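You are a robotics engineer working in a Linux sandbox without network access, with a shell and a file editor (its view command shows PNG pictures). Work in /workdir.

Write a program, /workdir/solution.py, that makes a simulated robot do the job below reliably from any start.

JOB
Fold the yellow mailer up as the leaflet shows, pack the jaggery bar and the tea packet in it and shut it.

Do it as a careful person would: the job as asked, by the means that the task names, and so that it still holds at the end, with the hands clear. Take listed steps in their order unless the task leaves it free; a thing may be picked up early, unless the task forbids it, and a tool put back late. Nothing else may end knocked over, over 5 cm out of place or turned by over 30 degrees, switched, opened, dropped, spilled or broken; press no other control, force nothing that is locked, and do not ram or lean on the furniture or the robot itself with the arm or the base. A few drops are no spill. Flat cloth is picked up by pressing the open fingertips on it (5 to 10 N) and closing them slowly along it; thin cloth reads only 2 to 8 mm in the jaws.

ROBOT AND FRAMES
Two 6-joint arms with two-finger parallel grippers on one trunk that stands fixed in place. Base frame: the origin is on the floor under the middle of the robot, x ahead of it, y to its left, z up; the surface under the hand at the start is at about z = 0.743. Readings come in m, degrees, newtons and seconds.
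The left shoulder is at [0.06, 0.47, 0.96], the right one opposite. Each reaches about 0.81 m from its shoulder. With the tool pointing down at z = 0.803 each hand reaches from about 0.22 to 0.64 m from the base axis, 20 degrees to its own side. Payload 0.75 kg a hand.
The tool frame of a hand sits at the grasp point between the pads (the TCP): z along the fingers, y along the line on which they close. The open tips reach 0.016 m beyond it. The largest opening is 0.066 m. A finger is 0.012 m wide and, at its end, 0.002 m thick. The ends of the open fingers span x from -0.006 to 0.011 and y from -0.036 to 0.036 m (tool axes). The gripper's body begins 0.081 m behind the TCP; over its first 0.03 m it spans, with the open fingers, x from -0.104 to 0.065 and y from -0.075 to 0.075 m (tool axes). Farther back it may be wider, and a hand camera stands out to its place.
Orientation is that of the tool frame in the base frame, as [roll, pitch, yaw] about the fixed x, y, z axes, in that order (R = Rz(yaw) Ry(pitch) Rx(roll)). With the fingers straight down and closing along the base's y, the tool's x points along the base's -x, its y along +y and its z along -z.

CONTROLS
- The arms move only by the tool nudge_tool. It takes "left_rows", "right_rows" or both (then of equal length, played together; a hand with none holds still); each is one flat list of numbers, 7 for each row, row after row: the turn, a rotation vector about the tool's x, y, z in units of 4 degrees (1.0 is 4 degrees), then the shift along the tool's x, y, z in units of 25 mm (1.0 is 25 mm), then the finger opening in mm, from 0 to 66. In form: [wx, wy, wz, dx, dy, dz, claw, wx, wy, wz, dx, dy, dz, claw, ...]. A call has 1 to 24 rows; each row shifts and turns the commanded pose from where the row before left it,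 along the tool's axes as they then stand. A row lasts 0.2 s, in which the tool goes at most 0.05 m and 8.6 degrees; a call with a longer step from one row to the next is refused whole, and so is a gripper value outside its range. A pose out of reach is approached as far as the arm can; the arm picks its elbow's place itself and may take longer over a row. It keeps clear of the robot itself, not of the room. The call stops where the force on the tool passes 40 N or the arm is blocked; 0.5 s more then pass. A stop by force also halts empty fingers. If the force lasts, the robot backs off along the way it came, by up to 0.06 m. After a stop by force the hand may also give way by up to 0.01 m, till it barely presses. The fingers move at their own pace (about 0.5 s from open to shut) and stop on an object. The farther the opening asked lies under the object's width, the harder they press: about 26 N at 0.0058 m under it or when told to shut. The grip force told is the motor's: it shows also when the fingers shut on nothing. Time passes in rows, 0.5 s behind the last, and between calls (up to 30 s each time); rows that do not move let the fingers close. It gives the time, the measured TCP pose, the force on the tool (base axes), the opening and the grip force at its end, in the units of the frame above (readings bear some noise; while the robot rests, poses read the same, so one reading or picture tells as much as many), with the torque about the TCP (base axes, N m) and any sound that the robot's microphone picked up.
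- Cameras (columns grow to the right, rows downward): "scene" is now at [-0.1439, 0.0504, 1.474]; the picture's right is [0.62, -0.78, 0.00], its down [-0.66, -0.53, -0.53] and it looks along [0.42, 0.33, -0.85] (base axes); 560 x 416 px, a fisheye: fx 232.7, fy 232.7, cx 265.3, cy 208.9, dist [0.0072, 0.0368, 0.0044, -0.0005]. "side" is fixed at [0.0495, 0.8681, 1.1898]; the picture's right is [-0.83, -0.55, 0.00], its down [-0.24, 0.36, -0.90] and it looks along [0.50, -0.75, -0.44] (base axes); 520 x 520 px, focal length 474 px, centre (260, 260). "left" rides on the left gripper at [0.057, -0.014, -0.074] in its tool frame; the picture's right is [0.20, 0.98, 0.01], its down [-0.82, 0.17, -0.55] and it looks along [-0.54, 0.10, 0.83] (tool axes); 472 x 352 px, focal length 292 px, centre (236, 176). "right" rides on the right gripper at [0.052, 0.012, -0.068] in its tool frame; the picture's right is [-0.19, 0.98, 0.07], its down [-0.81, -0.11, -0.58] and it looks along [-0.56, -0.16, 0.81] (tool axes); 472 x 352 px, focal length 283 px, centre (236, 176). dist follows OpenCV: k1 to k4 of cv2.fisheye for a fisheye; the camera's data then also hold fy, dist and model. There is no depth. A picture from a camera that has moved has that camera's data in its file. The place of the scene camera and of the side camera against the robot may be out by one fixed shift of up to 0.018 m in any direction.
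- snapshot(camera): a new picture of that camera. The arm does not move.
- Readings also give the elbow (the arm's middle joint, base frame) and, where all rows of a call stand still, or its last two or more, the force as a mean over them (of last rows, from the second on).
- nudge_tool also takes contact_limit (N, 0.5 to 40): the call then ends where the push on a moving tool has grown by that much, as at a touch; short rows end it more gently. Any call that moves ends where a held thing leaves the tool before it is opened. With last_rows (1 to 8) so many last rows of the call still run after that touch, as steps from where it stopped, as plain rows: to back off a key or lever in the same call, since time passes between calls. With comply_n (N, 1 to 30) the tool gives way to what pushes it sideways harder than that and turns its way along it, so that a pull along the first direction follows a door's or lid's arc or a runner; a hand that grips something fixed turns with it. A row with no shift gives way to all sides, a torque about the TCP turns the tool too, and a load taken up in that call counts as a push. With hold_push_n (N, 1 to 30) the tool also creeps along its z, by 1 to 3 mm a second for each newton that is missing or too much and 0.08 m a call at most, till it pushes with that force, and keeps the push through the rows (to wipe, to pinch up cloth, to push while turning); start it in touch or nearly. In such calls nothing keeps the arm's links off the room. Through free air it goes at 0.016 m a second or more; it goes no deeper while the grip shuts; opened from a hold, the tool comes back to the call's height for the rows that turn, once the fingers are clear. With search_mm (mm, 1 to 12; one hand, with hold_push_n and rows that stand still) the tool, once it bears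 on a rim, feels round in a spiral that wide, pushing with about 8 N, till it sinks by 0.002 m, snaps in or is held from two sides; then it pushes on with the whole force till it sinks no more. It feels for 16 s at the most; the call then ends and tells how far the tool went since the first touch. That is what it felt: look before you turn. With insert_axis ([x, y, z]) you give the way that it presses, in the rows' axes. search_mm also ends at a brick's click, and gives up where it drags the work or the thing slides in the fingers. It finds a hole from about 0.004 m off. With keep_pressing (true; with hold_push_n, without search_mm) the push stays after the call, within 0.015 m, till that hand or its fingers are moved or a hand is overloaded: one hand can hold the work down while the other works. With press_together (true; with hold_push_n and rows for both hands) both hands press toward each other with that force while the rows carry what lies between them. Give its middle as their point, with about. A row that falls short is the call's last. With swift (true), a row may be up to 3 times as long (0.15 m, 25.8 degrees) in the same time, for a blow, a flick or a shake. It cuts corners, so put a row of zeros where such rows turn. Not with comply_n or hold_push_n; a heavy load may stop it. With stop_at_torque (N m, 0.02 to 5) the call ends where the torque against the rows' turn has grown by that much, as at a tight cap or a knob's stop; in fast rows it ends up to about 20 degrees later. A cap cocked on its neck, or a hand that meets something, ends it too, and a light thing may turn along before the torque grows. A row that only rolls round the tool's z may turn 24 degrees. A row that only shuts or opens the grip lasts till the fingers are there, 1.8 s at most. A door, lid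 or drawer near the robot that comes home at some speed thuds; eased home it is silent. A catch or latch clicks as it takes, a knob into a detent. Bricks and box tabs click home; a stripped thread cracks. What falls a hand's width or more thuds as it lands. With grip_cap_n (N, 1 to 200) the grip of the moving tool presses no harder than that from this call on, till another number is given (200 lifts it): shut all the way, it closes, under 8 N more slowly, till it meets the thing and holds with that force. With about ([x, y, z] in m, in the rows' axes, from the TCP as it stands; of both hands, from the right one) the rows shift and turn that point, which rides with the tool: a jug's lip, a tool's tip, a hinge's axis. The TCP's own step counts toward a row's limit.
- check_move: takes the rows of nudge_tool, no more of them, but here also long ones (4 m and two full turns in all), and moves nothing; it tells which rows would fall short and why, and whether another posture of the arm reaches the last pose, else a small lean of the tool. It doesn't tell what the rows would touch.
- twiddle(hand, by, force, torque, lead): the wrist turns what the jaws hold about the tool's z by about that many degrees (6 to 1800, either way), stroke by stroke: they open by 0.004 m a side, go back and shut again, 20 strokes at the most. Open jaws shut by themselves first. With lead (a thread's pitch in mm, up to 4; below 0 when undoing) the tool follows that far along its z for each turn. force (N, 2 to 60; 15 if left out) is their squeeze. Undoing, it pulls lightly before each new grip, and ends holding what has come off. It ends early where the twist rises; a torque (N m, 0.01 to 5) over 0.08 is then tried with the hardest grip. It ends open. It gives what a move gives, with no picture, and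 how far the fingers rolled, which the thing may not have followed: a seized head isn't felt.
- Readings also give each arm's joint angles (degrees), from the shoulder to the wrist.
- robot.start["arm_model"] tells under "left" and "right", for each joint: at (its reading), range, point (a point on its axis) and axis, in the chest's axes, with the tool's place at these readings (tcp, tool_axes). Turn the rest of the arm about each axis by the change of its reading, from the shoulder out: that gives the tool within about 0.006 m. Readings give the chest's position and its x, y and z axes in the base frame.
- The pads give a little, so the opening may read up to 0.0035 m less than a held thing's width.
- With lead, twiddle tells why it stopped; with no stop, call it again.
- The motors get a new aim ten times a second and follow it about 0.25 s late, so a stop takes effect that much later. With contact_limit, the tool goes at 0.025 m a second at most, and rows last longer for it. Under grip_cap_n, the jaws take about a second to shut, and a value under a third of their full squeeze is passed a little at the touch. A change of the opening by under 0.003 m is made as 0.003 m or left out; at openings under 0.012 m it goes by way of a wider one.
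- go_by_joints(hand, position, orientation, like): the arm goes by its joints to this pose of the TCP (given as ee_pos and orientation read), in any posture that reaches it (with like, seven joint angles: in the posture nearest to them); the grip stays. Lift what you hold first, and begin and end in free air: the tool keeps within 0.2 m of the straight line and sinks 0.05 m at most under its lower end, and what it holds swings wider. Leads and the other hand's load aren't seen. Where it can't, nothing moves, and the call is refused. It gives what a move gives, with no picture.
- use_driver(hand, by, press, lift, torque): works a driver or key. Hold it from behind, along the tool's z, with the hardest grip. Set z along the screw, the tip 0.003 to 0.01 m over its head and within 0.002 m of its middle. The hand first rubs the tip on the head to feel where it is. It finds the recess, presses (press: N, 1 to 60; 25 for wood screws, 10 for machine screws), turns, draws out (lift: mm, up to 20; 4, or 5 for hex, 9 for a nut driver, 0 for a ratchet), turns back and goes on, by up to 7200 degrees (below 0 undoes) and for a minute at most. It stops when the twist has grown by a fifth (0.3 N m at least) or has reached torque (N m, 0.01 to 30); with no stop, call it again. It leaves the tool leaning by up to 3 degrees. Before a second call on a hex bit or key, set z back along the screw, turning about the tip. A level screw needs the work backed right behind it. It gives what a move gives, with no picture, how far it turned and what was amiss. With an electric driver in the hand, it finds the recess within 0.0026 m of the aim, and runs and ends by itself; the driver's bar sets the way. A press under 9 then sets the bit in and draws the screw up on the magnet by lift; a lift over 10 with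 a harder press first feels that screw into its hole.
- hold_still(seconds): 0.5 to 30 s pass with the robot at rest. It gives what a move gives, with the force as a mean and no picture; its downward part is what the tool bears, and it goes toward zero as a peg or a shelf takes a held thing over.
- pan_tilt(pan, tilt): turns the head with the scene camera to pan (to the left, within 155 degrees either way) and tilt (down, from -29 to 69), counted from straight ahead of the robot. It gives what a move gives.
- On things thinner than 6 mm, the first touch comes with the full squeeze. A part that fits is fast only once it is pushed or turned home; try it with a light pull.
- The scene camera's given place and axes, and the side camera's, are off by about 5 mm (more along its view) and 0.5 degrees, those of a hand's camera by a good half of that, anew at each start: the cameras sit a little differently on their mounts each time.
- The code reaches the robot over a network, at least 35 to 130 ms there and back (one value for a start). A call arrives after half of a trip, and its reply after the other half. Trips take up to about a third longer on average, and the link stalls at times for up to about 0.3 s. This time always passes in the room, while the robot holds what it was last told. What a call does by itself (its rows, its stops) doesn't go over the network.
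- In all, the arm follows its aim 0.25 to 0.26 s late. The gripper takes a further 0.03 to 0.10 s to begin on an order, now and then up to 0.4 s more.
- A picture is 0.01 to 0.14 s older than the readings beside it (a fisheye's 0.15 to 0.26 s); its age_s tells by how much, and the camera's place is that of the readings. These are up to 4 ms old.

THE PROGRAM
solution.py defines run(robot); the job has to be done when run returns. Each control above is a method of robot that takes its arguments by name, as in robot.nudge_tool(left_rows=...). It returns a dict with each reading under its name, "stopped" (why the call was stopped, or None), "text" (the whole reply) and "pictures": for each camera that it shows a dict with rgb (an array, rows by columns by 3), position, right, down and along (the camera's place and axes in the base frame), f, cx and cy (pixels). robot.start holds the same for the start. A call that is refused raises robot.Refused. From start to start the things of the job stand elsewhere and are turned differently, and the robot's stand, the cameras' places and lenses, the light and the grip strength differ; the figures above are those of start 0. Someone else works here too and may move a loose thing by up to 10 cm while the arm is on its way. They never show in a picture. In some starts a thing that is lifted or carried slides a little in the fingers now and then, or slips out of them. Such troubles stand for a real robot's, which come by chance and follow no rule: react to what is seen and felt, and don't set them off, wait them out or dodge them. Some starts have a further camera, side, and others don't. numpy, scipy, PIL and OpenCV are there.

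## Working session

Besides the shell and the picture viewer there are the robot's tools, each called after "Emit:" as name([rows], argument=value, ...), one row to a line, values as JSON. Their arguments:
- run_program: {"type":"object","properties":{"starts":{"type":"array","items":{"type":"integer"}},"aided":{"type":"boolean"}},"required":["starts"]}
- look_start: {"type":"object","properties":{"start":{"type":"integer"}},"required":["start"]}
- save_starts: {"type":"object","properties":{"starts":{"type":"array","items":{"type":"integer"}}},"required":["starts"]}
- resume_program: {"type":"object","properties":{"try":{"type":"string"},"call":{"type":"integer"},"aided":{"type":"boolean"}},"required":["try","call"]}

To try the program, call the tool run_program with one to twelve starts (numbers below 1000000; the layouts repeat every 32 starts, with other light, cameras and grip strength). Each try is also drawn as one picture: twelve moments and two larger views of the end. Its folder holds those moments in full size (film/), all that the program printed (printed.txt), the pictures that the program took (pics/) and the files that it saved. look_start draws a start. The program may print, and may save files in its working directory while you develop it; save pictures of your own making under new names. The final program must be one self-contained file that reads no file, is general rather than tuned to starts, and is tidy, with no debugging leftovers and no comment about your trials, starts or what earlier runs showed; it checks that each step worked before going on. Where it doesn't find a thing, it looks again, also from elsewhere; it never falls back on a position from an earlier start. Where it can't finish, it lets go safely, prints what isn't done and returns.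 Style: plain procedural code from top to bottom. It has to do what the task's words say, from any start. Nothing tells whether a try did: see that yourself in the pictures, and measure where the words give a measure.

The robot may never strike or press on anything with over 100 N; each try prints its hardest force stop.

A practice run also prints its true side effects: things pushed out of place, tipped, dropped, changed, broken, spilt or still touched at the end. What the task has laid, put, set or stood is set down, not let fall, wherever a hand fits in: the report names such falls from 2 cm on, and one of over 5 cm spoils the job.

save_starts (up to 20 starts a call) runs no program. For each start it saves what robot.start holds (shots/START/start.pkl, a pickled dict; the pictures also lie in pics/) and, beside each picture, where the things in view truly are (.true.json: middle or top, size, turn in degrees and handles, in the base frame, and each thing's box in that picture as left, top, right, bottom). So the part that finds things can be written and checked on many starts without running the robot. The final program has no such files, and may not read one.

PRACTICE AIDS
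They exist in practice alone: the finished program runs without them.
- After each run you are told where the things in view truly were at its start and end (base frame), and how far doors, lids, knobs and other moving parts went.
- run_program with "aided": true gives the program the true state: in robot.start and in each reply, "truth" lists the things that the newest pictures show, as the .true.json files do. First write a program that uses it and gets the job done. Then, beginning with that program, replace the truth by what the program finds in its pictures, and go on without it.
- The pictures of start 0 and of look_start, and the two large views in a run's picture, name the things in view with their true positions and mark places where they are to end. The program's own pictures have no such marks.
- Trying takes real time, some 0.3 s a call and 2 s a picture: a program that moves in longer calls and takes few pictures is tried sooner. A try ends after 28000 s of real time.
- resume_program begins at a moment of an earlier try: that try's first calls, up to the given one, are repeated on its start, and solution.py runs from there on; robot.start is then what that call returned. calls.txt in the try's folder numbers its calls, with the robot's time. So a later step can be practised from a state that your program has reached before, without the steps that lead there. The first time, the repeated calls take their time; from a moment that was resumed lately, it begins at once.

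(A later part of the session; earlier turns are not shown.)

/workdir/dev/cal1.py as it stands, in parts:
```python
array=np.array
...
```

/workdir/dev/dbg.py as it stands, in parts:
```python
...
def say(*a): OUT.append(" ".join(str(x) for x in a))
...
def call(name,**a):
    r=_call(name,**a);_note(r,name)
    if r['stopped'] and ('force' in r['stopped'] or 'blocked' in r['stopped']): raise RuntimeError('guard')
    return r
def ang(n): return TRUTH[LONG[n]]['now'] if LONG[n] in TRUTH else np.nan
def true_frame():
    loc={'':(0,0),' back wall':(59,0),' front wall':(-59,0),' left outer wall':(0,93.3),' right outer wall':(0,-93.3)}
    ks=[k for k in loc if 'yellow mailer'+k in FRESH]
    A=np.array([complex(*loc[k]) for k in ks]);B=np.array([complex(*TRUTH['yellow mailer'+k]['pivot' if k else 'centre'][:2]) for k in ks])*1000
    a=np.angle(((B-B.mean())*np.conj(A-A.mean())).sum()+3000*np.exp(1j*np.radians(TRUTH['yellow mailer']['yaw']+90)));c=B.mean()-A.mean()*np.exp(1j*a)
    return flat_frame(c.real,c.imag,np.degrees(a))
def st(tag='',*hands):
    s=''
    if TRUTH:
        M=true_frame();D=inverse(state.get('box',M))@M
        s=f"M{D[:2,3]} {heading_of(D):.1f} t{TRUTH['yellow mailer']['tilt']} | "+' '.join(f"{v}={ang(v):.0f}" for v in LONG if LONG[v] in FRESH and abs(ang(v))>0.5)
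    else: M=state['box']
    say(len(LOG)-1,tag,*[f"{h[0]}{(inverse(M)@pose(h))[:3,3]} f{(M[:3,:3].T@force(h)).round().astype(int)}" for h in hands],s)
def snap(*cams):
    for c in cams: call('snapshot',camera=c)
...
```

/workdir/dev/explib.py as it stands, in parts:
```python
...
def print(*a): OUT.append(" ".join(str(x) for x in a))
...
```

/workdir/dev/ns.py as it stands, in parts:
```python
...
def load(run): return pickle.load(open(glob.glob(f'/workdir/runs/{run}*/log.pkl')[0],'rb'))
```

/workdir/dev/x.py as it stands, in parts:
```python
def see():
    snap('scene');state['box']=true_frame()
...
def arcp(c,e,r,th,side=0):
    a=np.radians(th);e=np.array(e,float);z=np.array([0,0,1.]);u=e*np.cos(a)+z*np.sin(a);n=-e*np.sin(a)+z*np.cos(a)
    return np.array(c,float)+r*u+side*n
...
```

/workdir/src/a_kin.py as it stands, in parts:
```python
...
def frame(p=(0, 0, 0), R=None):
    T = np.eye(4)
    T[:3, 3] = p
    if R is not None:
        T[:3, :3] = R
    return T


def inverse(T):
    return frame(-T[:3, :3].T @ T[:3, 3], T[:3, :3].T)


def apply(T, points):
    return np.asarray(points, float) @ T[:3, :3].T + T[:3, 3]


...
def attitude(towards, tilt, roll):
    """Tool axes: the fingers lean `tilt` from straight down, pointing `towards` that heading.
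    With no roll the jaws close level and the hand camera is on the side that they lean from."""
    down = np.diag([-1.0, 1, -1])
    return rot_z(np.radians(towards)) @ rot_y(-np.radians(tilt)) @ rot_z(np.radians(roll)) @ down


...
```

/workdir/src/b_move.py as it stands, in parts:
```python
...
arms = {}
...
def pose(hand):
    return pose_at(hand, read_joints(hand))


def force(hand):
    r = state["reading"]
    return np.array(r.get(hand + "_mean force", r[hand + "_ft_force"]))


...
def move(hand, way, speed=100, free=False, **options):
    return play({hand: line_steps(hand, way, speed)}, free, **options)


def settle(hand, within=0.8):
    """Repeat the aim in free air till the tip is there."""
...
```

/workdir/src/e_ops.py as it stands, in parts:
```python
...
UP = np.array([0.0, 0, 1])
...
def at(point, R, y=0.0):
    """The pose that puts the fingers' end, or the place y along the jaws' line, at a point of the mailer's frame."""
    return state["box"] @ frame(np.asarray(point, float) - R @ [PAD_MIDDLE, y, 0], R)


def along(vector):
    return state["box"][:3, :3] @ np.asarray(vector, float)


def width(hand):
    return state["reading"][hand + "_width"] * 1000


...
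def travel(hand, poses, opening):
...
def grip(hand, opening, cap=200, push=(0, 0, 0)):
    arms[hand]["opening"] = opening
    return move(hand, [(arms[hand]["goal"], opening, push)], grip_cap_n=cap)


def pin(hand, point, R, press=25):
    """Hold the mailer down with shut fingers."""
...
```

```bash
cd /workdir && cat src/c_model.py src/e_ops.py dev/dbg.py dev/x.py dev/cal1.py dev/build.py
```

```text
# ---------------------------------------------------------------- the mailer

# The mailer's own frame: x from the front wall towards the lid, y to the left, origin under the floor's middle.
CARD = 3.0
HALF_DEPTH, HALF_WIDTH, WALL = 59.0, 93.3, 65.0
EAR_CREASE, TOP_CREASE, INNER_CREASE, WING_CREASE = 90.0, 158.3, 165.1, 82.0
LID_CREASE, TUCK_CREASE = 124.2, 238.3


def mirrored(half):
    return half + [(x, -y) for x, y in half[::-1]]


def build_panels():
    """name -> (parent, point on the crease, axis of the fold, outline), all on the flat blank."""
    panels = {
        "floor": (None, (0, 0), (1, 0), mirrored([(-59, 93.3), (59, 93.3)])),
        "front": ("floor", (-59, 0), (0, 1), mirrored([(-123.3, 90), (-59, 90)])),
        "back": ("floor", (59, 0), (0, -1), mirrored([(59, 90), (LID_CREASE, 90)])),
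        "lid": ("back", (LID_CREASE, 0), (0, -1), mirrored([(LID_CREASE, 82), (TUCK_CREASE, 82)])),
        "tuck": ("lid", (TUCK_CREASE, 0), (0, -1), mirrored(
            [(TUCK_CREASE, 78.4), (277, 78.4), (284.3, 76.8), (290.3, 73.2), (295.7, 67.2), (298.6, 57)])),
    }
    ear = [(61.3, 90), (61.3, 141), (65, 144.7), (105.3, 144.7), (119, 120), (121.3, 90)]
    wing = [(126, 82), (127.5, 92), (131, 99.5), (138.3, 110), (148.5, 120.2), (164.7, 132.2), (175.5, 138.7),
            (212.8, 138.7), (233, 82)]
    for side, s in SIDE.items():
        for name, parent, crease, outline in (
                ("outer", "floor", HALF_WIDTH, [(-59.7, 93.3), (-59.7, 158.7), (59.7, 158.7), (59.7, 93.3)]),
                ("top", side + " outer", TOP_CREASE, [(-55.5, 158.3), (-55.5, 165.1), (55.5, 165.1), (55.5, 158.3)]),
                ("inner", side + " top", INNER_CREASE,
                 [(-55.3, 165.1), (-52.8, 228.3), (52.8, 228.3), (55.3, 165.1)]),
                ("front ear", "front", EAR_CREASE, [(-x, y) for x, y in ear]),
                ("back ear", "back", EAR_CREASE, ear),
                ("wing", "lid", WING_CREASE, wing)):
            panels[side + " " + name] = (parent, (0, s * crease), (s, 0), [(x, s * y) for x, y in outline])
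    return {name: (parent, np.array([*point, CARD / 2]), np.array([*axis, 0.0]),
                   np.c_[outline, np.full(len(outline), CARD / 2)])
            for name, (parent, point, axis, outline) in panels.items()}


PANELS = build_panels()


def panel_frames(box, folds):
    """Where each panel of the flat blank has got to, for fold angles in degrees."""
    frames = {None: box}
    for name, (parent, point, axis, _) in PANELS.items():
        R = turn(axis * np.radians(folds.get(name, 0)))
        frames[name] = frames[parent] @ frame(point - R @ point, R)
    del frames[None]
    return frames


def slab(name):
    outline = PANELS[name][3]
    return np.vstack([outline + [0, 0, CARD / 2], outline - [0, 0, CARD / 2]])


def build_rims():
    """Points along both faces' rims of each panel, with their directions. The notch and the tabs are left out."""
    rims = {}
    for name, (_, _, _, outline) in PANELS.items():
        points, directions = [], []
        for a, b in zip(outline, np.roll(outline, -1, axis=0)):
            count = int(np.linalg.norm(b - a) / 5)
            for t in (np.arange(count) + 0.5) / max(count, 1):
                p = a + (b - a) * t
                if (p[0] < -120 and abs(p[1]) < 15) or (abs(p[1]) > 227 and 16 < abs(p[0]) < 45):
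                    continue
                points += [p + [0, 0, CARD / 2], p - [0, 0, CARD / 2]]
                directions += [unit(b - a)] * 2
        rims[name] = np.array(points), np.array(directions)
    return rims


RIMS = build_rims()
RIM_PANEL = np.concatenate([[name] * len(points) for name, (points, _) in RIMS.items()])


def rim_points(box, folds):
    frames = panel_frames(box, folds)
    return (np.vstack([apply(frames[name], points) for name, (points, _) in RIMS.items()]),
            np.vstack([directions @ frames[name][:3, :3].T for name, (_, directions) in RIMS.items()]))


# ---------------------------------------------------------------- handling the mailer

UP = np.array([0.0, 0, 1])
PAD_MIDDLE = 3.1


def axes(pointing, closing):
    z = unit(pointing)
    x = unit(np.cross(closing, z))
    return np.column_stack([x, np.cross(z, x), z])


def at(point, R, y=0.0):
    """The pose that puts the fingers' end, or the place y along the jaws' line, at a point of the mailer's frame."""
    return state["box"] @ frame(np.asarray(point, float) - R @ [PAD_MIDDLE, y, 0], R)


def along(vector):
    return state["box"][:3, :3] @ np.asarray(vector, float)


def width(hand):
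    return state["reading"][hand + "_width"] * 1000


def raised(T, height):
    return frame((0, 0, height)) @ T


def backed(T, distance):
    return T @ frame((0, 0, -distance))


def travel(hand, poses, opening):
    postures, q = [], arms[hand]["q"]
    for T in poses:
        q = joints_for(hand, T, q * [1, 1, 1, 0, 1, 0])
        if joint_margin(q) < 0:
            raise Trouble("a pose is out of the %s arm's reach" % hand)
        postures.append(q)
    return play({hand: joint_steps(hand, postures, opening)}, free=True)


def grip(hand, opening, cap=200, push=(0, 0, 0)):
    arms[hand]["opening"] = opening
    return move(hand, [(arms[hand]["goal"], opening, push)], grip_cap_n=cap)


def pin(hand, point, R, press=25):
    """Hold the mailer down with shut fingers."""
    T = at(point, R)
    T = raised(T, 5 * abs(R[2, 0]) + 1.5 * abs(R[2, 1]))
    travel(hand, [raised(T, 80)], 0)
    move(hand, [(raised(T, 6), 0)], free=True)
    settle(hand, 2)
    move(hand, [(T, 0), (T, 0, -press * UP)], speed=20)


def withdraw(hand, distance=90):
    move(hand, [(raised(arms[hand]["goal"], 15), arms[hand]["opening"]),
                (backed(raised(arms[hand]["goal"], 30), distance), arms[hand]["opening"])], free=True)


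def pry(hand, crease, outward, depth, angle, flip, cap=10, press=17):
    """Tip a flat panel up: one finger bears down at the crease, the other squeezes the edge and swings it."""
    outward = np.array([*outward, 0.0])
    edge = np.array([*crease, 0]) + outward * depth

    def swung(a):
        c, s = np.cos(np.radians(a)), np.sin(np.radians(a))
        return axes(outward * s - UP * c, flip * (outward * c + UP * s))

    def by_edge(gap, height):
        return at(edge + outward * gap + UP * height, swung(-7), flip * 33)

    travel(hand, [by_edge(3.5, 90)], 66)
    move(hand, [(by_edge(3.5, 5), 66)], free=True)
    settle(hand)
    move(hand, [(by_edge(3.5, 1), 66), (by_edge(-2, 0), 66, along(-3 * outward) - 2 * UP)], speed=8)
    st('nudged', hand)
    toe = apply(inverse(state["box"]) @ pose(hand), (PAD_MIDDLE, flip * 33, 0))
    heel = toe - 66 * outward + CARD * UP
    move(hand, [(at(heel, swung(-2.5), -flip * 33), 66, -6 * UP)])
    move(hand, [(at(heel, swung(-2.5), -flip * 33), 66, -press * UP)])
    grip(hand, 0, cap, -press * UP)
    st(f'pry w{width(hand):.1f}', hand)
    move(hand, [(at(heel, swung(a), -flip * 33), 0, -press * UP) for a in [*range(-2, 6), *np.linspace(6, angle, 12)]])
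    st(f'pried w{width(hand):.1f}', hand)
    opening = 66 if width(hand) > depth - 8 else 0
    grip(hand, opening, push=-6 * UP)
    T = arms[hand]["goal"]
    move(hand, [(T, opening), (backed(T, 12), opening), (raised(backed(T, 20), 60), opening)], free=True)


import pickle
np.set_printoptions(precision=1,suppress=True,linewidth=220)
OUT=[];LOG=[];TRUTH={};FRESH=set()
def say(*a): OUT.append(" ".join(str(x) for x in a))
SHORT={'front wall':'F','back wall':'B','lid':'lid','tuck flap':'tuck','left outer wall':'Lo','left wall top':'Lt','left inner wall':'Li','right outer wall':'Ro','right wall top':'Rt','right inner wall':'Ri','left front ear':'Lfe','left back ear':'Lbe','right front ear':'Rfe','right back ear':'Rbe','left lid wing':'Lw','right lid wing':'Rw'}
LONG={v:'yellow mailer '+k for k,v in SHORT.items()}
def _note(r,name):
    FRESH.clear()
    for t in r.get('truth',[]): TRUTH[t['name']]=t; FRESH.add(t['name'])
    import copy
    LOG.append(dict(tag=name,arms=copy.deepcopy(arms),state=copy.deepcopy({k:v for k,v in state.items() if k not in('robot','reading','views')}),**r))
    if r['stopped']: say('  STOP',len(LOG)-1,r['stopped'][:100])
    for l in r['text'].split('\n'):
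        if 'sound' in l or 'heard' in l or 'click' in l: say('  HEARD',len(LOG)-1,l)
_call=call
def call(name,**a):
    r=_call(name,**a);_note(r,name)
    if r['stopped'] and ('force' in r['stopped'] or 'blocked' in r['stopped']): raise RuntimeError('guard')
    return r
def ang(n): return TRUTH[LONG[n]]['now'] if LONG[n] in TRUTH else np.nan
def true_frame():
    loc={'':(0,0),' back wall':(59,0),' front wall':(-59,0),' left outer wall':(0,93.3),' right outer wall':(0,-93.3)}
    ks=[k for k in loc if 'yellow mailer'+k in FRESH]
    A=np.array([complex(*loc[k]) for k in ks]);B=np.array([complex(*TRUTH['yellow mailer'+k]['pivot' if k else 'centre'][:2]) for k in ks])*1000
    a=np.angle(((B-B.mean())*np.conj(A-A.mean())).sum()+3000*np.exp(1j*np.radians(TRUTH['yellow mailer']['yaw']+90)));c=B.mean()-A.mean()*np.exp(1j*a)
    return flat_frame(c.real,c.imag,np.degrees(a))
def st(tag='',*hands):
    s=''
    if TRUTH:
        M=true_frame();D=inverse(state.get('box',M))@M
        s=f"M{D[:2,3]} {heading_of(D):.1f} t{TRUTH['yellow mailer']['tilt']} | "+' '.join(f"{v}={ang(v):.0f}" for v in LONG if LONG[v] in FRESH and abs(ang(v))>0.5)
    else: M=state['box']
    say(len(LOG)-1,tag,*[f"{h[0]}{(inverse(M)@pose(h))[:3,3]} f{(M[:3,:3].T@force(h)).round().astype(int)}" for h in hands],s)
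def snap(*cams):
    for c in cams: call('snapshot',camera=c)
def run(robot):
    begin(robot)
    if RESUME:
        import base64
        d=pickle.loads(base64.b64decode(RESUME));arms.update(d['arms']);state.update(d['state']);LOG.extend([None]*d['n'])
    _note(robot.start,'start')
    try: main()
    except Exception:
        import traceback; say(traceback.format_exc()[-350:])
    finally:
        pickle.dump(LOG,open('log.pkl','wb')); open('out.txt','w').write('\n'.join(OUT)+'\n')
def see():
    snap('scene');state['box']=true_frame()
def setup():
    use_cal();state['box']=true_frame()
def arcp(c,e,r,th,side=0):
    a=np.radians(th);e=np.array(e,float);z=np.array([0,0,1.]);u=e*np.cos(a)+z*np.sin(a);n=-e*np.sin(a)+z*np.cos(a)
    return np.array(c,float)+r*u+side*n
def drag(goal,p=(30,20,3)):
    R=attitude(0,0,0)
    travel('left',[raised(at(p,R),50)],66)
    for i in range(3):
        see();d=goal[:3,3]-state['box'][:3,3]
        say('drag',d,heading_of(inverse(goal)@state['box']))
        if np.linalg.norm(d)<8: break
        move('left',[(raised(at(p,R),6),66)],free=True);settle('left')
        move('left',[(at(p,R),66,-5*UP)],speed=15)
        state['box']=goal;f=unit(d)*6-5*UP
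        move('left',[(arms['left']['goal'],66,f),(at(p,R),66,f)],speed=25)
        move('left',[(raised(at(p,R),30),66)],free=True)
array=np.array
def use_cal():
    arms['left'].update({'base': array([[   0.99997781,    0.00339616,   -0.00573026,    7.35710496],
       [  -0.00339593,    0.99999423,    0.00004933,   -0.80525651],
       [   0.00573039,   -0.00002987,    0.99998358, -745.01685802],
       [   0.        ,    0.        ,    0.        ,    1.        ]]), 'offsets': array([ 0.00790297,  0.00011889,  0.00274055, -0.0331042 ,  0.02170625,  0.02026105]), 'mount': array([[  0.17646177,  -0.7811902 ,  -0.5988348 ,  46.90632174],
       [  0.98258578,   0.10383487,   0.1540893 , -17.1154972 ],
       [ -0.05819312,  -0.61559743,   0.78590926, -84.95802482],
       [  0.        ,   0.        ,   0.        ,   1.        ]])});forget_aim('left')
    arms['right'].update({'base': array([[   0.99996504,   -0.00275049,   -0.00789698,    9.04767537],
       [   0.00265991,    0.99993082,   -0.01145814,    8.02335739],
       [   0.00792795,    0.01143674,    0.99990317, -739.98088161],
       [   0.        ,    0.        ,    0.        ,    1.        ]]), 'offsets': array([-0.02370952,  0.00541435,  0.00215125,  0.06027705,  0.02061431, -0.05307855]), 'mount': array([[ -0.2058934 ,  -0.76250071,  -0.61335191,  44.2112325 ],
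       [  0.97315474,  -0.09366794,  -0.21022885,  19.08034125],
       [  0.10284823,  -0.64017105,   0.7613168 , -89.32719935],
       [  0.        ,   0.        ,   0.        ,   1.        ]])});forget_aim('right')
import sys,glob,pickle,base64
# build.py experiment.py [run call]
s=''.join(open(f).read() for f in sorted(glob.glob('/workdir/src/*.py')))
if len(sys.argv)>1:
    R=''
    if len(sys.argv)>2:
        n=int(sys.argv[3]);e=pickle.load(open(glob.glob(f'/workdir/runs/{sys.argv[2]}*/log.pkl')[0],'rb'))[n]
        R=base64.b64encode(pickle.dumps(dict(arms=e['arms'],state=e['state'],n=n))).decode()
    s+=f'RESUME={R!r}\n'+open('/workdir/dev/dbg.py').read()+''.join(open('/workdir/dev/'+f).read() for f in sys.argv[1].split(','))
open('/workdir/solution.py','w').write(s.rstrip()+'\n')
compile(s,'solution.py','exec')
```

```bash
cd /workdir && cat dev/e3.py dev/o.sh dev/last.sh dev/ns.py dev/lay.py dev/util.py dev/mont.py; ls start0/pics shots/1 shots/1/pics; python3 -c "
import json;d=json.load(open('shots/1/pics/000_scene.true.json'))
for t in (d if isinstance(d,list) else d['things']): print(json.dumps(t)[:330])
" | head -30
```

```text
def main():
    see()
    pry('left',(59,107),(1,0),61,35,1);snap('side');see();st('B')
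    pry('left',(-59,40),(-1,0),64.3,35,-1);snap('side');see();st('F')
    if ang('F')<7: return
    pin('right',(35,-65,3),attitude(70,45,0));st('pin','right')
    c=(-59,40,1.5);e=(-1,0,0)
    def A(p,al,w=64):
        R=attitude(0,al,-90);return (at(np.maximum(p,[-999,-999,3]),R,np.sign(-R[0,1])*w/2),w)
    for top,wait in((130,0),(130,10),(130,30),(130,90)):
        a=ang('F');p=arcp(c,e,64.3,a,-1.5)
        travel('left',[A(p+[-5,0,50],14)[0]],64)
        move('left',[A(p+[-4,0,-10],14)],free=True)
        move('left',[A(arcp(c,e,q,t,-1.5),14) for t,q in zip(np.linspace(a-8,top,14),np.maximum(np.linspace(60,20,14),48))],speed=50);st(f'push{top}','left')
        for i in range(wait//10): call('hold_still',seconds=10)
        if wait: st('held','left')
        move('left',[A(arcp(c,e,54,t,-1.5),14) for t in(top-15,top-30,top-50,top-65)]+[A(arcp(c,e,54,top-65)+[0,0,45],14)]);st('off')
        if ang('F')<40: break
#!/bin/sh
cat $(/workdir/dev/last.sh)/out.txt | sed 's/ t0 |//; s/ w[0-9]* f\[[^]]*\]//; s/  */ /g'
#!/bin/sh
ls -d /workdir/runs/* | sort | tail -${1:-1}
import glob,pickle,sys
exec(''.join(open(f).read() for f in sorted(glob.glob('/workdir/src/*.py'))))
from PIL import Image, ImageDraw
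np.set_printoptions(precision=1,suppress=True,linewidth=220)
def load(run): return pickle.load(open(glob.glob(f'/workdir/runs/{run}*/log.pkl')[0],'rb'))
from ns import *
import json
def truth(s):
    tr={}
    for c in('scene','left','right','side'):
        try:
            d=json.load(open(f'/workdir/shots/{s}/pics/000_{c}.true.json'))
            for t in (d if isinstance(d,list) else d['things']): tr[t['name']]=t
        except FileNotFoundError: pass
    return tr
if __name__=='__main__':
  P=rim_points(np.eye(4),{})[0][::4]
  for s in range(32):
    tr=truth(s);m=tr['yellow mailer'];n=tr.get('napkin');a,b=[np.array(tr[k]['centre']) for k in('tea packet','jaggery bar')];t=tr.get('parcel tray',dict(centre=(a+b)/2,size=[.127,.191],yaw=90+np.degrees(np.arctan2(*(a-b)[1::-1]))))
    T=flat_frame(t['centre'][0]*1000,t['centre'][1]*1000,t['yaw']);hs=np.array(t['size'][:2])*500
    o=[]
    for x,h in((340,0),(400,0),(400,-15),(400,20)):
        for y in range(400,-10,-10):
            Q=apply(inverse(T)@flat_frame(x,y,h),P)[:,:2]
            if np.linalg.norm(np.maximum(np.abs(Q)-hs,0),axis=1).min()<15: break
        o.append(y+10)
    print(s,(np.array(m['centre'][:2])*1000).astype(int),int(m['yaw']+90),'tray',T[:2,3].astype(int),int(t['yaw']),o,n and (np.array(n['centre'][:2])*1000).astype(int))
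import json, numpy as np, cv2, pickle
from PIL import Image
from scipy.spatial.transform import Rotation as Rot
np.set_printoptions(precision=4,suppress=True,linewidth=200)
def loadpic(f):
    d=json.load(open(f.replace('.png','.json')))
    d={k:(np.array(v) if isinstance(v,list) else v) for k,v in d.items()}
    d['rgb']=np.array(Image.open(f).convert('RGB'))
    return d
def camT(p):
    R=np.array([p['right'],p['down'],p['along']]).T
    u,_,vt=np.linalg.svd(R)
    T=np.eye(4);T[:3,:3]=u@vt;T[:3,3]=p['position'];return T
def projc(p,C):
    if p.get('model')=='fisheye':
        r=np.hypot(C[...,0],C[...,1])+1e-12; th=np.arctan2(r,C[...,2]);k=p['dist']
        d=th*(1+k[0]*th**2+k[1]*th**4+k[2]*th**6+k[3]*th**8)/r
        return np.stack([p['cx']+p['f']*d*C[...,0],p['cy']+p['fy']*d*C[...,1]],-1)
    z=np.maximum(C[...,2],1e-4)
    return np.stack([p['cx']+p['f']*C[...,0]/z,p['cy']+p['f']*C[...,1]/z],-1)
def proj(p,P,T=None):
    if T is None: T=camT(p)
    return projc(p,(np.asarray(P)-T[:3,3])@T[:3,:3])
import sys, numpy as np
from PIL import Image, ImageDraw
# mont.py out cols scale files...
out,cols,sc=sys.argv[1],int(sys.argv[2]),float(sys.argv[3])
fs=sys.argv[4:]
ims=[]
for f in fs:
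    crop=None
    if '@' in f: f,c=f.split('@'); crop=tuple(int(x) for x in c.split(','))
    im=Image.open(f).convert('RGB')
    if crop: im=im.crop(crop)
    im=im.resize((int(im.width*sc),int(im.height*sc)),Image.BICUBIC)
    a=np.array(im)/255.
    im=Image.fromarray((a**0.7*255).astype(np.uint8))
    ImageDraw.Draw(im).text((3,3),f.split('/')[-1],fill=(255,255,0))
    ims.append(im)
w=max(i.width for i in ims);h=max(i.height for i in ims)
rows=(len(ims)+cols-1)//cols
M=Image.new('RGB',(w*cols,h*rows))
for k,i in enumerate(ims): M.paste(i,(k%cols*w,k//cols*h))
M.save(out)
shots/1:
pics
start.pkl

shots/1/pics:
000_left.json
000_left.png
000_left.true.json
000_right.json
000_right.png
000_right.true.json
000_scene.json
000_scene.png
000_scene.true.json
000_side.json
000_side.png
000_side.true.json

start0/pics:
000_left.json
000_left.png
000_right.json
000_right.png
000_scene.json
000_scene.png
000_side.json
000_side.png
{"name": "yellow mailer", "centre": [0.332, -0.007, 0.744], "size": [0.186, 0.118, 0.003], "yaw": -81.0, "tilt": 0, "foot_top_z": [0.742, 0.745], "box": [280, 151, 329, 177]}
{"name": "jaggery bar", "centre": [0.347, -0.326, 0.756], "size": [0.102, 0.051, 0.019], "yaw": -119.0, "tilt": 0, "foot_top_z": [0.747, 0.765], "box": [369, 160, 397, 184]}
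{"name": "yellow mailer inside", "top": [0.336, -0.007, 0.745], "size": [0.142, 0.091], "yaw": -81.0}
{"name": "tea packet", "centre": [0.431, -0.342, 0.757], "size": [0.11, 0.054, 0.02], "yaw": 80.0, "tilt": 0, "foot_top_z": [0.747, 0.767], "box": [371, 145, 399, 166]}
{"name": "yellow mailer back wall", "centre": [0.423, 0.007, 0.744], "moves": "turns", "axis": [0.15, -0.99, 0.0], "pivot": [0.391, 0.002, 0.744], "now": -0.0, "shut_open": [90.0, 0.0], "box": [281, 139, 326, 152]}
{"name": "parcel tray", "centre": [0.389, -0.334, 0.749], "size": [0.127, 0.191, 0.013], "yaw": -100.0, "tilt": 0, "foot_top_z": [0.742, 0.755], "box": [364, 143, 400, 188]}
{"name": "yellow mailer left outer wall", "centre": [0.313, 0.117, 0.744], "moves": "turns", "axis": [0.99, 0.15, 0.0], "pivot": [0.318, 0.085, 0.744], "now": -0.0, "shut_open": [90.0, 0.0], "box": [262, 150, 280, 178]}
{"name": "yellow mailer left back ear", "centre": [0.404, 0.121, 0.744], "handles": [[0.397, 0.141, 0.744]], "moves": "turns", "axis": [0.99, 0.15, 0.0], "pivot": [0.41, 0.095, 0.744], "now": 0.0, "shut_open": [90.0, 0.0], "box": [267, 139, 281, 150]}
{"name": "yellow mailer right inner wall", "centre": [0.362, -0.202, 0.744], "handles": [[0.366, -0.226, 0.744]], "moves": "turns", "axis": [-0.99, -0.15, 0.0], "pivot": [0.357, -0.171, 0.744], "now": 0.0, "shut_open": [90.0, 0.0], "box": [344, 153, 363, 178]}
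{"name": "yellow mailer front wall", "centre": [0.242, -0.021, 0.744], "moves": "turns", "axis": [-0.15, 0.99, 0.0], "pivot": [0.274, -0.016, 0.744], "now": 0.0, "shut_open": [90.0, 0.0], "box": [281, 177, 330, 192]}
{"name": "yellow mailer left wall top", "centre": [0.308, 0.153, 0.744], "moves": "turns", "axis": [0.99, 0.15, 0.0], "pivot": [0.308, 0.149, 0.744], "now": 0.0, "shut_open": [90.0, 0.0], "box": [261, 152, 264, 177]}
{"name": "yellow mailer right wall top", "centre": [0.357, -0.167, 0.744], "moves": "turns", "axis": [-0.99, -0.15, 0.0], "pivot": [0.356, -0.164, 0.744], "now": 0.0, "shut_open": [90.0, 0.0], "box": [342, 153, 347, 177]}
{"name": "yellow mailer left front ear", "centre": [0.226, 0.094, 0.744], "handles": [[0.226, 0.115, 0.744]], "moves": "turns", "axis": [0.99, 0.15, 0.0], "pivot": [0.228, 0.068, 0.744], "now": -0.0, "shut_open": [90.0, 0.0], "box": [267, 178, 281, 185]}
{"name": "yellow mailer lid", "centre": [0.512, 0.02, 0.744], "moves": "turns", "axis": [0.15, -0.99, 0.0], "pivot": [0.455, 0.011, 0.744], "now": -0.0, "shut_open": [90.0, 0.0], "box": [282, 119, 322, 140]}
{"name": "yellow mailer right back ear", "centre": [0.439, -0.109, 0.744], "handles": [[0.438, -0.13, 0.744]], "moves": "turns", "axis": [-0.99, -0.15, 0.0], "pivot": [0.437, -0.082, 0.744], "now": 0.0, "shut_open": [90.0, 0.0], "box": [325, 140, 339, 151]}
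{"name": "yellow mailer right outer wall", "centre": [0.351, -0.132, 0.744], "moves": "turns", "axis": [-0.99, -0.15, 0.0], "pivot": [0.346, -0.1, 0.744], "now": -0.0, "shut_open": [90.0, 0.0], "box": [326, 151, 346, 178]}
```

View /workdir/start0/pics/000_side.png

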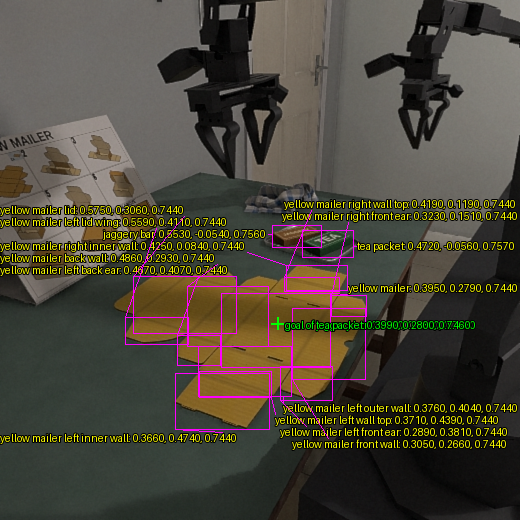

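```bash
cd /workdir && cat > dev/e3.py <<'E'
def main():
    see()
    pin('right',(35,-65,3),attitude(70,45,0));st('pin','right')
    c=(-59,40,1.5);e=np.array((-1,0,0.))
    def A(p,al,push=(0,0,0),w=64):
        R=attitude(0,al,-90);return (at(p,R,np.sign(-R[0,1])*w/2),w,along(push))
    edge=arcp(c,e,64.3,0)*[1,1,0]
    travel('left',[A(edge+[-4,0,80],7)[0]],64)
    move('left',[A(edge+[-4,0,5],7)],free=True);settle('left')
    move('left',[A(edge+[-4,0,0],7,-2*UP),A(edge,7,-2*UP-8*e)],speed=10);st('seated','left')
    move('left',[A(arcp(c,e,64.3,t)-1.5*UP,7,-8*e*max(0,1-t/30)) for t in(3,6,10,15,20,25,30,40)],speed=25);st('40','left')
    first=True
    for top,wait in((120,0),(120,0),(120,10),(120,30),(120,90),(172,0),(172,30)):
        a=ang('F')
        move('left',[A(arcp(c,e,max(48,58-(t-40)/4),t,-1.5),np.interp(t,[50,170],[7,35])) for t in np.linspace(a+5 if first else a-8,top,14)],speed=50);st(f'push{top}','left')
        first=False
        for i in range(wait//10): call('hold_still',seconds=10)
        move('left',[A(arcp(c,e,52,t,-1.5),np.interp(t,[50,170],[7,35])) for t in np.linspace(top-10,top*.42,7)]);st(f'off {wait}')
        if ang('F')<40: break
    snap('side')
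E
python3 dev/build.py cal1.py,x.py,e3.py 020 16
```

```text
(no output)
```

Emit:
resume_program(try="020_start1", call=16, aided=true)

```text
start 1: the program ran to its end; ended at 50 s after 15 calls; force stops 0; side effects: tea mailer is still touched; picture: runs/024_start1/film.png
truly, at the start (base frame, m): yellow mailer middle [0.332, -0.007, 0.744], turned -81.0 degrees; jaggery bar middle [0.347, -0.326, 0.756], turned -119.0 degrees; yellow mailer inside top [0.336, -0.007, 0.745], turned -81.0 degrees; tea packet middle [0.431, -0.342, 0.757], turned 80.0 degrees; yellow mailer back wall middle [0.423, 0.007, 0.744], turned to -0.0 degrees (shut 90.0, open 0.0); parcel tray middle [0.389, -0.334, 0.749], turned -100.0 degrees; yellow mailer left outer wall middle [0.313, 0.117, 0.744], turned to -0.0 degrees (shut 90.0, open 0.0); yellow mailer left back ear middle [0.404, 0.121, 0.744], turned to 0.0 degrees (shut 90.0, open 0.0); yellow mailer right inner wall middle [0.362, -0.202, 0.744], turned to 0.0 degrees (shut 90.0, open 0.0); yellow mailer front wall middle [0.242, -0.021, 0.744], turned to 0.0 degrees (shut 90.0, open 0.0); yellow mailer left wall top middle [0.308, 0.153, 0.744], turned to 0.0 degrees (shut 90.0, open 0.0); yellow mailer right wall top middle [0.357, -0.167, 0.744], turned to 0.0 degrees (shut 90.0, open 0.0); yellow mailer left front ear middle [0.226, 0.094, 0.744], turned to -0.0 degrees (shut 90.0, open 0.0); yellow mailer lid middle [0.512, 0.02, 0.744], turned to -0.0 degrees (shut 90.0, open 0.0); yellow mailer right back ear middle [0.439, -0.109, 0.744], turned to 0.0 degrees (shut 90.0, open 0.0); yellow mailer right outer wall middle [0.351, -0.132, 0.744], turned to -0.0 degrees (shut 90.0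, open 0.0)
truly, at the end (base frame, m): yellow mailer middle [0.391, 0.166, 0.744], turned -89.0 degrees; jaggery bar middle [0.347, -0.326, 0.756], turned -119.0 degrees; yellow mailer inside top [0.395, 0.166, 0.745], turned -89.0 degrees; tea packet middle [0.431, -0.342, 0.757], turned 80.0 degrees; yellow mailer right outer wall middle [0.393, 0.04, 0.744], turned to 0.0 degrees (shut 90.0, open 0.0); yellow mailer front wall middle [0.299, 0.164, 0.744], turned to 0.4 degrees (shut 90.0, open 0.0); yellow mailer right back ear middle [0.483, 0.051, 0.744], turned to 0.0 degrees (shut 90.0, open 0.0); yellow mailer right wall top middle [0.394, 0.004, 0.744], turned to -0.0 degrees (shut 90.0, open 0.0); yellow mailer back wall middle [0.482, 0.168, 0.744], turned to 0.0 degrees (shut 90.0, open 0.0); yellow mailer left front ear middle [0.298, 0.28, 0.744], turned to 0.0 degrees (shut 90.0, open 0.0); yellow mailer left outer wall middle [0.388, 0.292, 0.744], turned to 0.0 degrees (shut 90.0, open 0.0); yellow mailer right inner wall middle [0.395, -0.031, 0.744], turned to -0.0 degrees (shut 90.0, open 0.0); yellow mailer right front ear middle [0.303, 0.048, 0.744], turned to 0.0 degrees (shut 90.0, open 0.0); yellow mailer left wall top middle [0.387, 0.328, 0.744], turned to 0.0 degrees (shut 90.0, open 0.0); yellow mailer right lid wing middle [0.575, 0.063, 0.744], turned to 0.0 degrees (shut 90.0, open 0.0); yellow mailer lid middle [0.572, 0.17, 0.744], turned to -0.0 degrees (shut 90.0, open 0.0)
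truly, parts that move: yellow mailer back wall turns from 90 (shut) to 0 (open) degrees: -0 at the start, -0 to -0 on the way, 0 at the end; yellow mailer left outer wall turns from 90 (shut) to 0 (open) degrees: -0 at the start, -0 to -0 on the way, 0 at the end; yellow mailer left back ear turns from 90 (shut) to 0 (open) degrees: 0 at the start, 0 to 0 on the way, 0 at the end; yellow mailer right inner wall turns from 90 (shut) to 0 (open) degrees: 0 at the start, 0 to 0 on the way, -0 at the end; yellow mailer front wall turns from 90 (shut) to 0 (open) degrees: 0 at the start, 0 to 0.4 on the way, 0.4 at the end; yellow mailer left wall top turns from 90 (shut) to 0 (open) degrees: 0 at the start, 0 to 0 on the way, 0 at the end; yellow mailer right wall top turns from 90 (shut) to 0 (open) degrees: 0 at the start, 0 to 0 on the way, -0 at the end; yellow mailer left front ear turns from 90 (shut) to 0 (open) degrees: -0 at the start, -0 to -0 on the way, 0 at the end
```

```bash
cd /workdir && dev/o.sh
```

```text
20 pin r[ 35.3 -63. 9. ] f[ 4 4 17] M[-0.4 -0.4] -0.1 
27 seated l[-91. 38. 2.7] f[-12 7 9] M[-0.4 -0.6] -0.1 
28 40 l[-80.6 37.2 44.2] f[-1 1 -3] M[ 0.8 -0.4] -1.1 
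29 push120 l[-9.9 38.2 54.1] f[ 1 -1 2] M[ 0.8 -0.4] -1.1 
30 off 0 M[ 0.8 -0.4] -1.1 
```

```bash
cd /workdir && ls runs/024_start1/pics | tail -12; python3 dev/mont.py dev/m.png 2 1.3 runs/024_start1/pics/026_left.png runs/024_start1/pics/027_left.png
```

```text
023_scene.json
023_scene.png
041_side.json
041_side.pngTraceback (most recent call last):
  File "/workdir/dev/mont.py", line 10, in <module>
    im=Image.open(f).convert('RGB')
       ~~~~~~~~~~^^^
    fp = builtins.open(filename, "rb")
FileNotFoundError: [Errno 2] No such file or directory: 'runs/024_start1/pics/026_left.png'
```

View /workdir/dev/m.png

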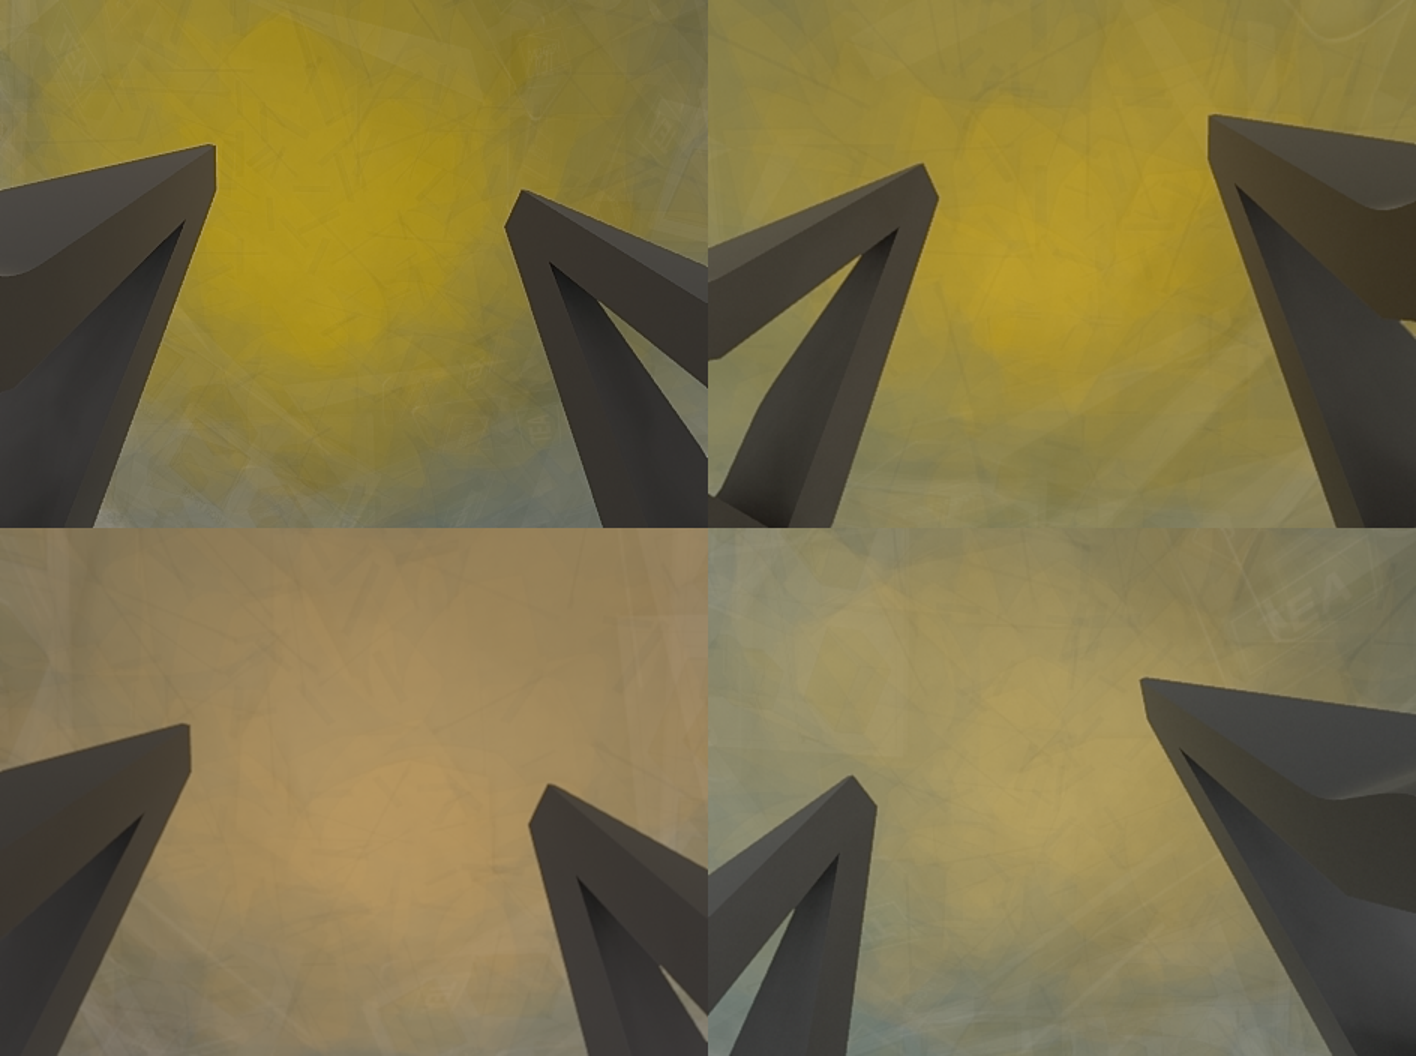

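```bash
cd /workdir && cat > dev/e3.py <<'E'
def main():
    see()
    c=(-59,40,1.5);e=np.array((-1,0,0.))
    def A(p,al,push=(0,0,0),w=60,o=None):
        R=attitude(0,al,-90);return (at(p,R,np.sign(-R[0,1])*w/2),w if o is None else o,along(push))
    edge=arcp(c,e,64.3,0)*[1,1,0]
    pin('right',(35,-45,3),attitude(70,45,0));st('pin','right');H=arms['right']['goal']
    travel('left',[A(edge+[-4,0,80],7)[0]],60)
    for cap,tilt in((4,7),(6,7),(4,12),(3,7),(5,7)):
        move('left',[A(edge+[-4,0,5],tilt)],free=True);settle('left')
        move('left',[A(edge+[-4,0,0],tilt,-2*UP)],speed=10)
        grip('left',0,cap,-2*UP);w=width('left');st(f'cap{cap} t{tilt} w{w:.1f}','left')
        move('left',[A(arcp(c,e,64.3,t)-1.5*UP-[4,0,0],tilt,o=0) for t in(3,6,10,14)],speed=25);st(f'14 w{width("left"):.1f}','left')
        if cap==5: break
        T=arms['left']['goal'];move('left',[(frame((-10,0,20))@T,width('left'))]);grip('left',60)
        move('right',[(H,0,-25*UP)])
        move('left',[A(edge+[10,0,20],tilt),A(edge+[10,0,3],tilt,-6*UP),A(edge+[10,0,3],tilt,-6*UP),A(edge+[10,0,15],tilt)],speed=40);st('flat')
    move('left',[A(arcp(c,e,64.3,t)-1.5*UP-[4,0,0],tilt,o=0) for t in(20,25,30,35)],speed=25);st(f'35 w{width("left"):.1f}','left')
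    if ang('F')<20: return
    move('left',[A(arcp(c,e,62,40),7)],grip_cap_n=200);st('40','left')
    first=True
    for top,wait in((120,0),(120,0),(120,10),(120,30),(120,90),(172,0),(172,30)):
        a=ang('F')
        move('left',[A(arcp(c,e,max(48,58-(t-40)/4),t,-1.5),np.interp(t,[50,170],[7,35])) for t in np.linspace(a+5 if first else a-8,top,14)],speed=50);st(f'push{top}','left')
        first=False
        for i in range(wait//10): call('hold_still',seconds=10)
        move('left',[A(arcp(c,e,52,t,-1.5),np.interp(t,[50,170],[7,35])) for t in np.linspace(top-10,top*.42,7)]);st(f'off {wait}')
        if ang('F')<40: break
    snap('side')
E
python3 dev/build.py cal1.py,x.py,e3.py 020 16
```

```text
(no output)
```

Emit:
resume_program(try="020_start1", call=16, aided=true)

```text
start 1: the program ran to its end; ended at 121 s after 59 calls; force stops 0; side effects: tea mailer is still touched; picture: runs/025_start1/film.png
truly, at the start (base frame, m): yellow mailer middle [0.332, -0.007, 0.744], turned -81.0 degrees; jaggery bar middle [0.347, -0.326, 0.756], turned -119.0 degrees; yellow mailer inside top [0.336, -0.007, 0.745], turned -81.0 degrees; tea packet middle [0.431, -0.342, 0.757], turned 80.0 degrees; yellow mailer back wall middle [0.423, 0.007, 0.744], turned to -0.0 degrees (shut 90.0, open 0.0); parcel tray middle [0.389, -0.334, 0.749], turned -100.0 degrees; yellow mailer left outer wall middle [0.313, 0.117, 0.744], turned to -0.0 degrees (shut 90.0, open 0.0); yellow mailer left back ear middle [0.404, 0.121, 0.744], turned to 0.0 degrees (shut 90.0, open 0.0); yellow mailer right inner wall middle [0.362, -0.202, 0.744], turned to 0.0 degrees (shut 90.0, open 0.0); yellow mailer front wall middle [0.242, -0.021, 0.744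], turned to 0.0 degrees (shut 90.0, open 0.0); yellow mailer left wall top middle [0.308, 0.153, 0.744], turned to 0.0 degrees (shut 90.0, open 0.0); yellow mailer right wall top middle [0.357, -0.167, 0.744], turned to 0.0 degrees (shut 90.0, open 0.0); yellow mailer left front ear middle [0.226, 0.094, 0.744], turned to -0.0 degrees (shut 90.0, open 0.0); yellow mailer lid middle [0.512, 0.02, 0.744], turned to -0.0 degrees (shut 90.0, open 0.0); yellow mailer right back ear middle [0.439, -0.109, 0.744], turned to 0.0 degrees (shut 90.0, open 0.0); yellow mailer right outer wall middle [0.351, -0.132, 0.744], turned to -0.0 degrees (shut 90.0, open 0.0)
truly, at the end (base frame, m): yellow mailer middle [0.391, 0.164, 0.744], turned -90.0 degrees; jaggery bar middle [0.347, -0.326, 0.756], turned -119.0 degrees; yellow mailer inside top [0.395, 0.164, 0.745], turned -90.0 degrees; tea packet middle [0.431, -0.342, 0.757], turned 80.0 degrees; yellow mailer front wall middle [0.3, 0.164, 0.744], turned to 0.4 degrees (shut 90.0, open 0.0); yellow mailer right outer wall middle [0.391, 0.038, 0.744], turned to 0.0 degrees (shut 90.0, open 0.0); yellow mailer back wall middle [0.483, 0.165, 0.744], turned to 0.0 degrees (shut 90.0, open 0.0); yellow mailer right back ear middle [0.481, 0.048, 0.744], turned to 0.0 degrees (shut 90.0, open 0.0); yellow mailer left front ear middle [0.301, 0.28, 0.744], turned to 0.0 degrees (shut 90.0, open 0.0); yellow mailer right wall top middle [0.391, 0.003, 0.744], turned to -0.0 degrees (shut 90.0, open 0.0); yellow mailer right front ear middle [0.301, 0.048, 0.744], turned to 0.0 degrees (shut 90.0, open 0.0); yellow mailer left outer wall middle [0.391, 0.29, 0.744], turned to 0.0 degrees (shut 90.0, open 0.0); yellow mailer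 right inner wall middle [0.391, -0.033, 0.744], turned to -0.0 degrees (shut 90.0, open 0.0); yellow mailer right lid wing middle [0.573, 0.059, 0.744], turned to 0.0 degrees (shut 90.0, open 0.0); yellow mailer lid middle [0.572, 0.165, 0.744], turned to -0.0 degrees (shut 90.0, open 0.0); yellow mailer left wall top middle [0.391, 0.326, 0.744], turned to -0.0 degrees (shut 90.0, open 0.0)
truly, parts that move: yellow mailer back wall turns from 90 (shut) to 0 (open) degrees: -0 at the start, -0 to -0 on the way, 0 at the end; yellow mailer left outer wall turns from 90 (shut) to 0 (open) degrees: -0 at the start, -0 to 0.1 on the way, 0 at the end; yellow mailer left back ear turns from 90 (shut) to 0 (open) degrees: 0 at the start, 0 to 0 on the way, 0 at the end; yellow mailer right inner wall turns from 90 (shut) to 0 (open) degrees: 0 at the start, 0 to 0 on the way, -0 at the end; yellow mailer front wall turns from 90 (shut) to 0 (open) degrees: 0 at the start, 0 to 11.3 on the way, 0.4 at the end; yellow mailer left wall top turns from 90 (shut) to 0 (open) degrees: 0 at the start, 0 to 0 on the way, -0 at the end; yellow mailer right wall top turns from 90 (shut) to 0 (open) degrees: 0 at the start, 0 to 0 on the way, -0 at the end; yellow mailer left front ear turns from 90 (shut) to 0 (open) degrees: -0 at the start, -0 to -0 on the way, 0 at the end
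```

```bash
cd /workdir && dev/o.sh
```

```text
20 pin r[ 35.3 -43. 9.1] f[ 5 4 14] M[-0.4 -0.4] -0.1 
28 cap4 t7 w47.7 l[-99.9 37.8 1.7] f[-5 2 3] M[-0.2 -0.8] -0.4 
29 14 w37.2 l[-97.6 36.5 20.2] f[-1 1 -3] M[ 0.8 -0.8] -0.9 
33 flat M[-0.5 -2. ] -0.7 
40 cap6 t7 w42.0 l[-102.1 37.2 0.9] f[-7 0 9] M[-1.3 -2.4] -1.1 
41 14 w36.6 l[-104.4 36.8 13.9] f[-9 2 -6] M[ 0.5 -2. ] -1.9 F=11
45 flat M[ 0.5 -2. ] -1.9 
51 cap4 t12 w44.7 l[-101.6 36.4 3.5] f[-5 3 4] M[ 0.5 -2. ] -1.9 
52 14 w21.6 l[-98.4 33.9 22.1] f[-1 0 -3] M[ 0.7 -2. ] -2.1 F=1
56 flat M[ 0.7 -2. ] -2.1 
63 cap3 t7 w42.0 l[-102.9 36. 1.8] f[-5 3 2] M[ 0.7 -2. ] -2.1 
64 14 w19.5 l[-98.4 37. 21.2] f[ 0 0 -3] M[ 0.7 -2. ] -2.1 F=1
68 flat M[ 0.7 -2. ] -2.1 
73 cap5 t7 w42.6 l[-102.4 34.8 1.3] f[-6 3 4] M[ 0.7 -2. ] -2.1 
74 14 w28.5 l[-97.5 33.8 20.7] f[ 1 -1 -2] M[ 0.7 -2. ] -2.1 
75 35 w0.0 l[-88.5 36. 41. ] f[-1 0 -4] M[ 0.7 -2. ] -2.1 
```

```bash
cd /workdir && cat > dev/e3.py <<'E'
def main():
    see()
    c=(-59,40,1.5);e=np.array((-1,0,0.))
    def A(p,al,push=(0,0,0),w=60,o=None):
        R=attitude(0,al,-90);return (at(p,R,np.sign(-R[0,1])*w/2),w if o is None else o,along(push))
    def s():
        T=inverse(true_frame())@pose('left');p=apply(T,(3.1,np.sign(-T[0,1])*width('left')/2,0))
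        return f"({p[0]+123.3:.1f},{p[2]:.1f} f{force('left')[0]:.0f},{force('left')[2]:.0f} F{ang('F'):.1f})"
    edge=arcp(c,e,64.3,0)*[1,1,0]
    pin('right',(35,-25,3),attitude(70,45,0),30);st('pin','right');H=arms['right']['goal']
    travel('left',[A(edge+[-4,0,80],7)[0]],60)
    for cap,tilt,press in((8,10,15),(8,10,15),(6,20,10),(6,30,10)):
        move('left',[A(edge+[-4,0,5],tilt)],free=True);settle('left')
        move('left',[A(edge+[-4,0,0],tilt,-2*UP),A(edge+[-4,0,0],tilt,-press*UP)],speed=10);o=s()
        grip('left',0,cap,-press*UP);o+=s()
        for f in(press*.5,0): move('left',[A(edge+[-4,0,0],tilt,-f*UP,o=0)]);o+=s()
        for t in(1,2,4,6,9,12,16,20,25):
            move('left',[A(arcp(c,e,64.3,t)-1.5*UP-[4,0,0],tilt,o=0)]);o+=s()
            if width('left')<15: break
        say(cap,tilt,press,o)
        if ang('F')>15: break
        T=arms['left']['goal'];move('left',[(frame((-10,0,20))@T,width('left'))]);grip('left',60)
        move('right',[(H,0,-30*UP)])
    if ang('F')<15: return
    move('left',[A(arcp(c,e,64.3,t)-1.5*UP-[4,0,0],tilt,o=0) for t in(30,35)],speed=25);say(s())
    move('left',[A(arcp(c,e,60,38),14)],grip_cap_n=200);st('40','left')
    first=True
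    for top,wait in((120,0),(120,0),(120,10),(120,30),(120,90),(172,0),(172,30)):
        a=ang('F')
        move('left',[A(arcp(c,e,max(48,58-(t-40)/4),t,-1.5),np.interp(t,[50,170],[14,35])) for t in np.linspace(a+5 if first else a-8,top,14)],speed=50);st(f'push{top}','left')
        first=False
        for i in range(wait//10): call('hold_still',seconds=10)
        move('left',[A(arcp(c,e,52,t,-1.5),np.interp(t,[50,170],[14,35])) for t in np.linspace(top-10,top*.42,7)]);st(f'off {wait}')
        if ang('F')<40: break
    snap('side')
E
python3 dev/build.py cal1.py,x.py,e3.py 020 16
```

```text
(no output)
```

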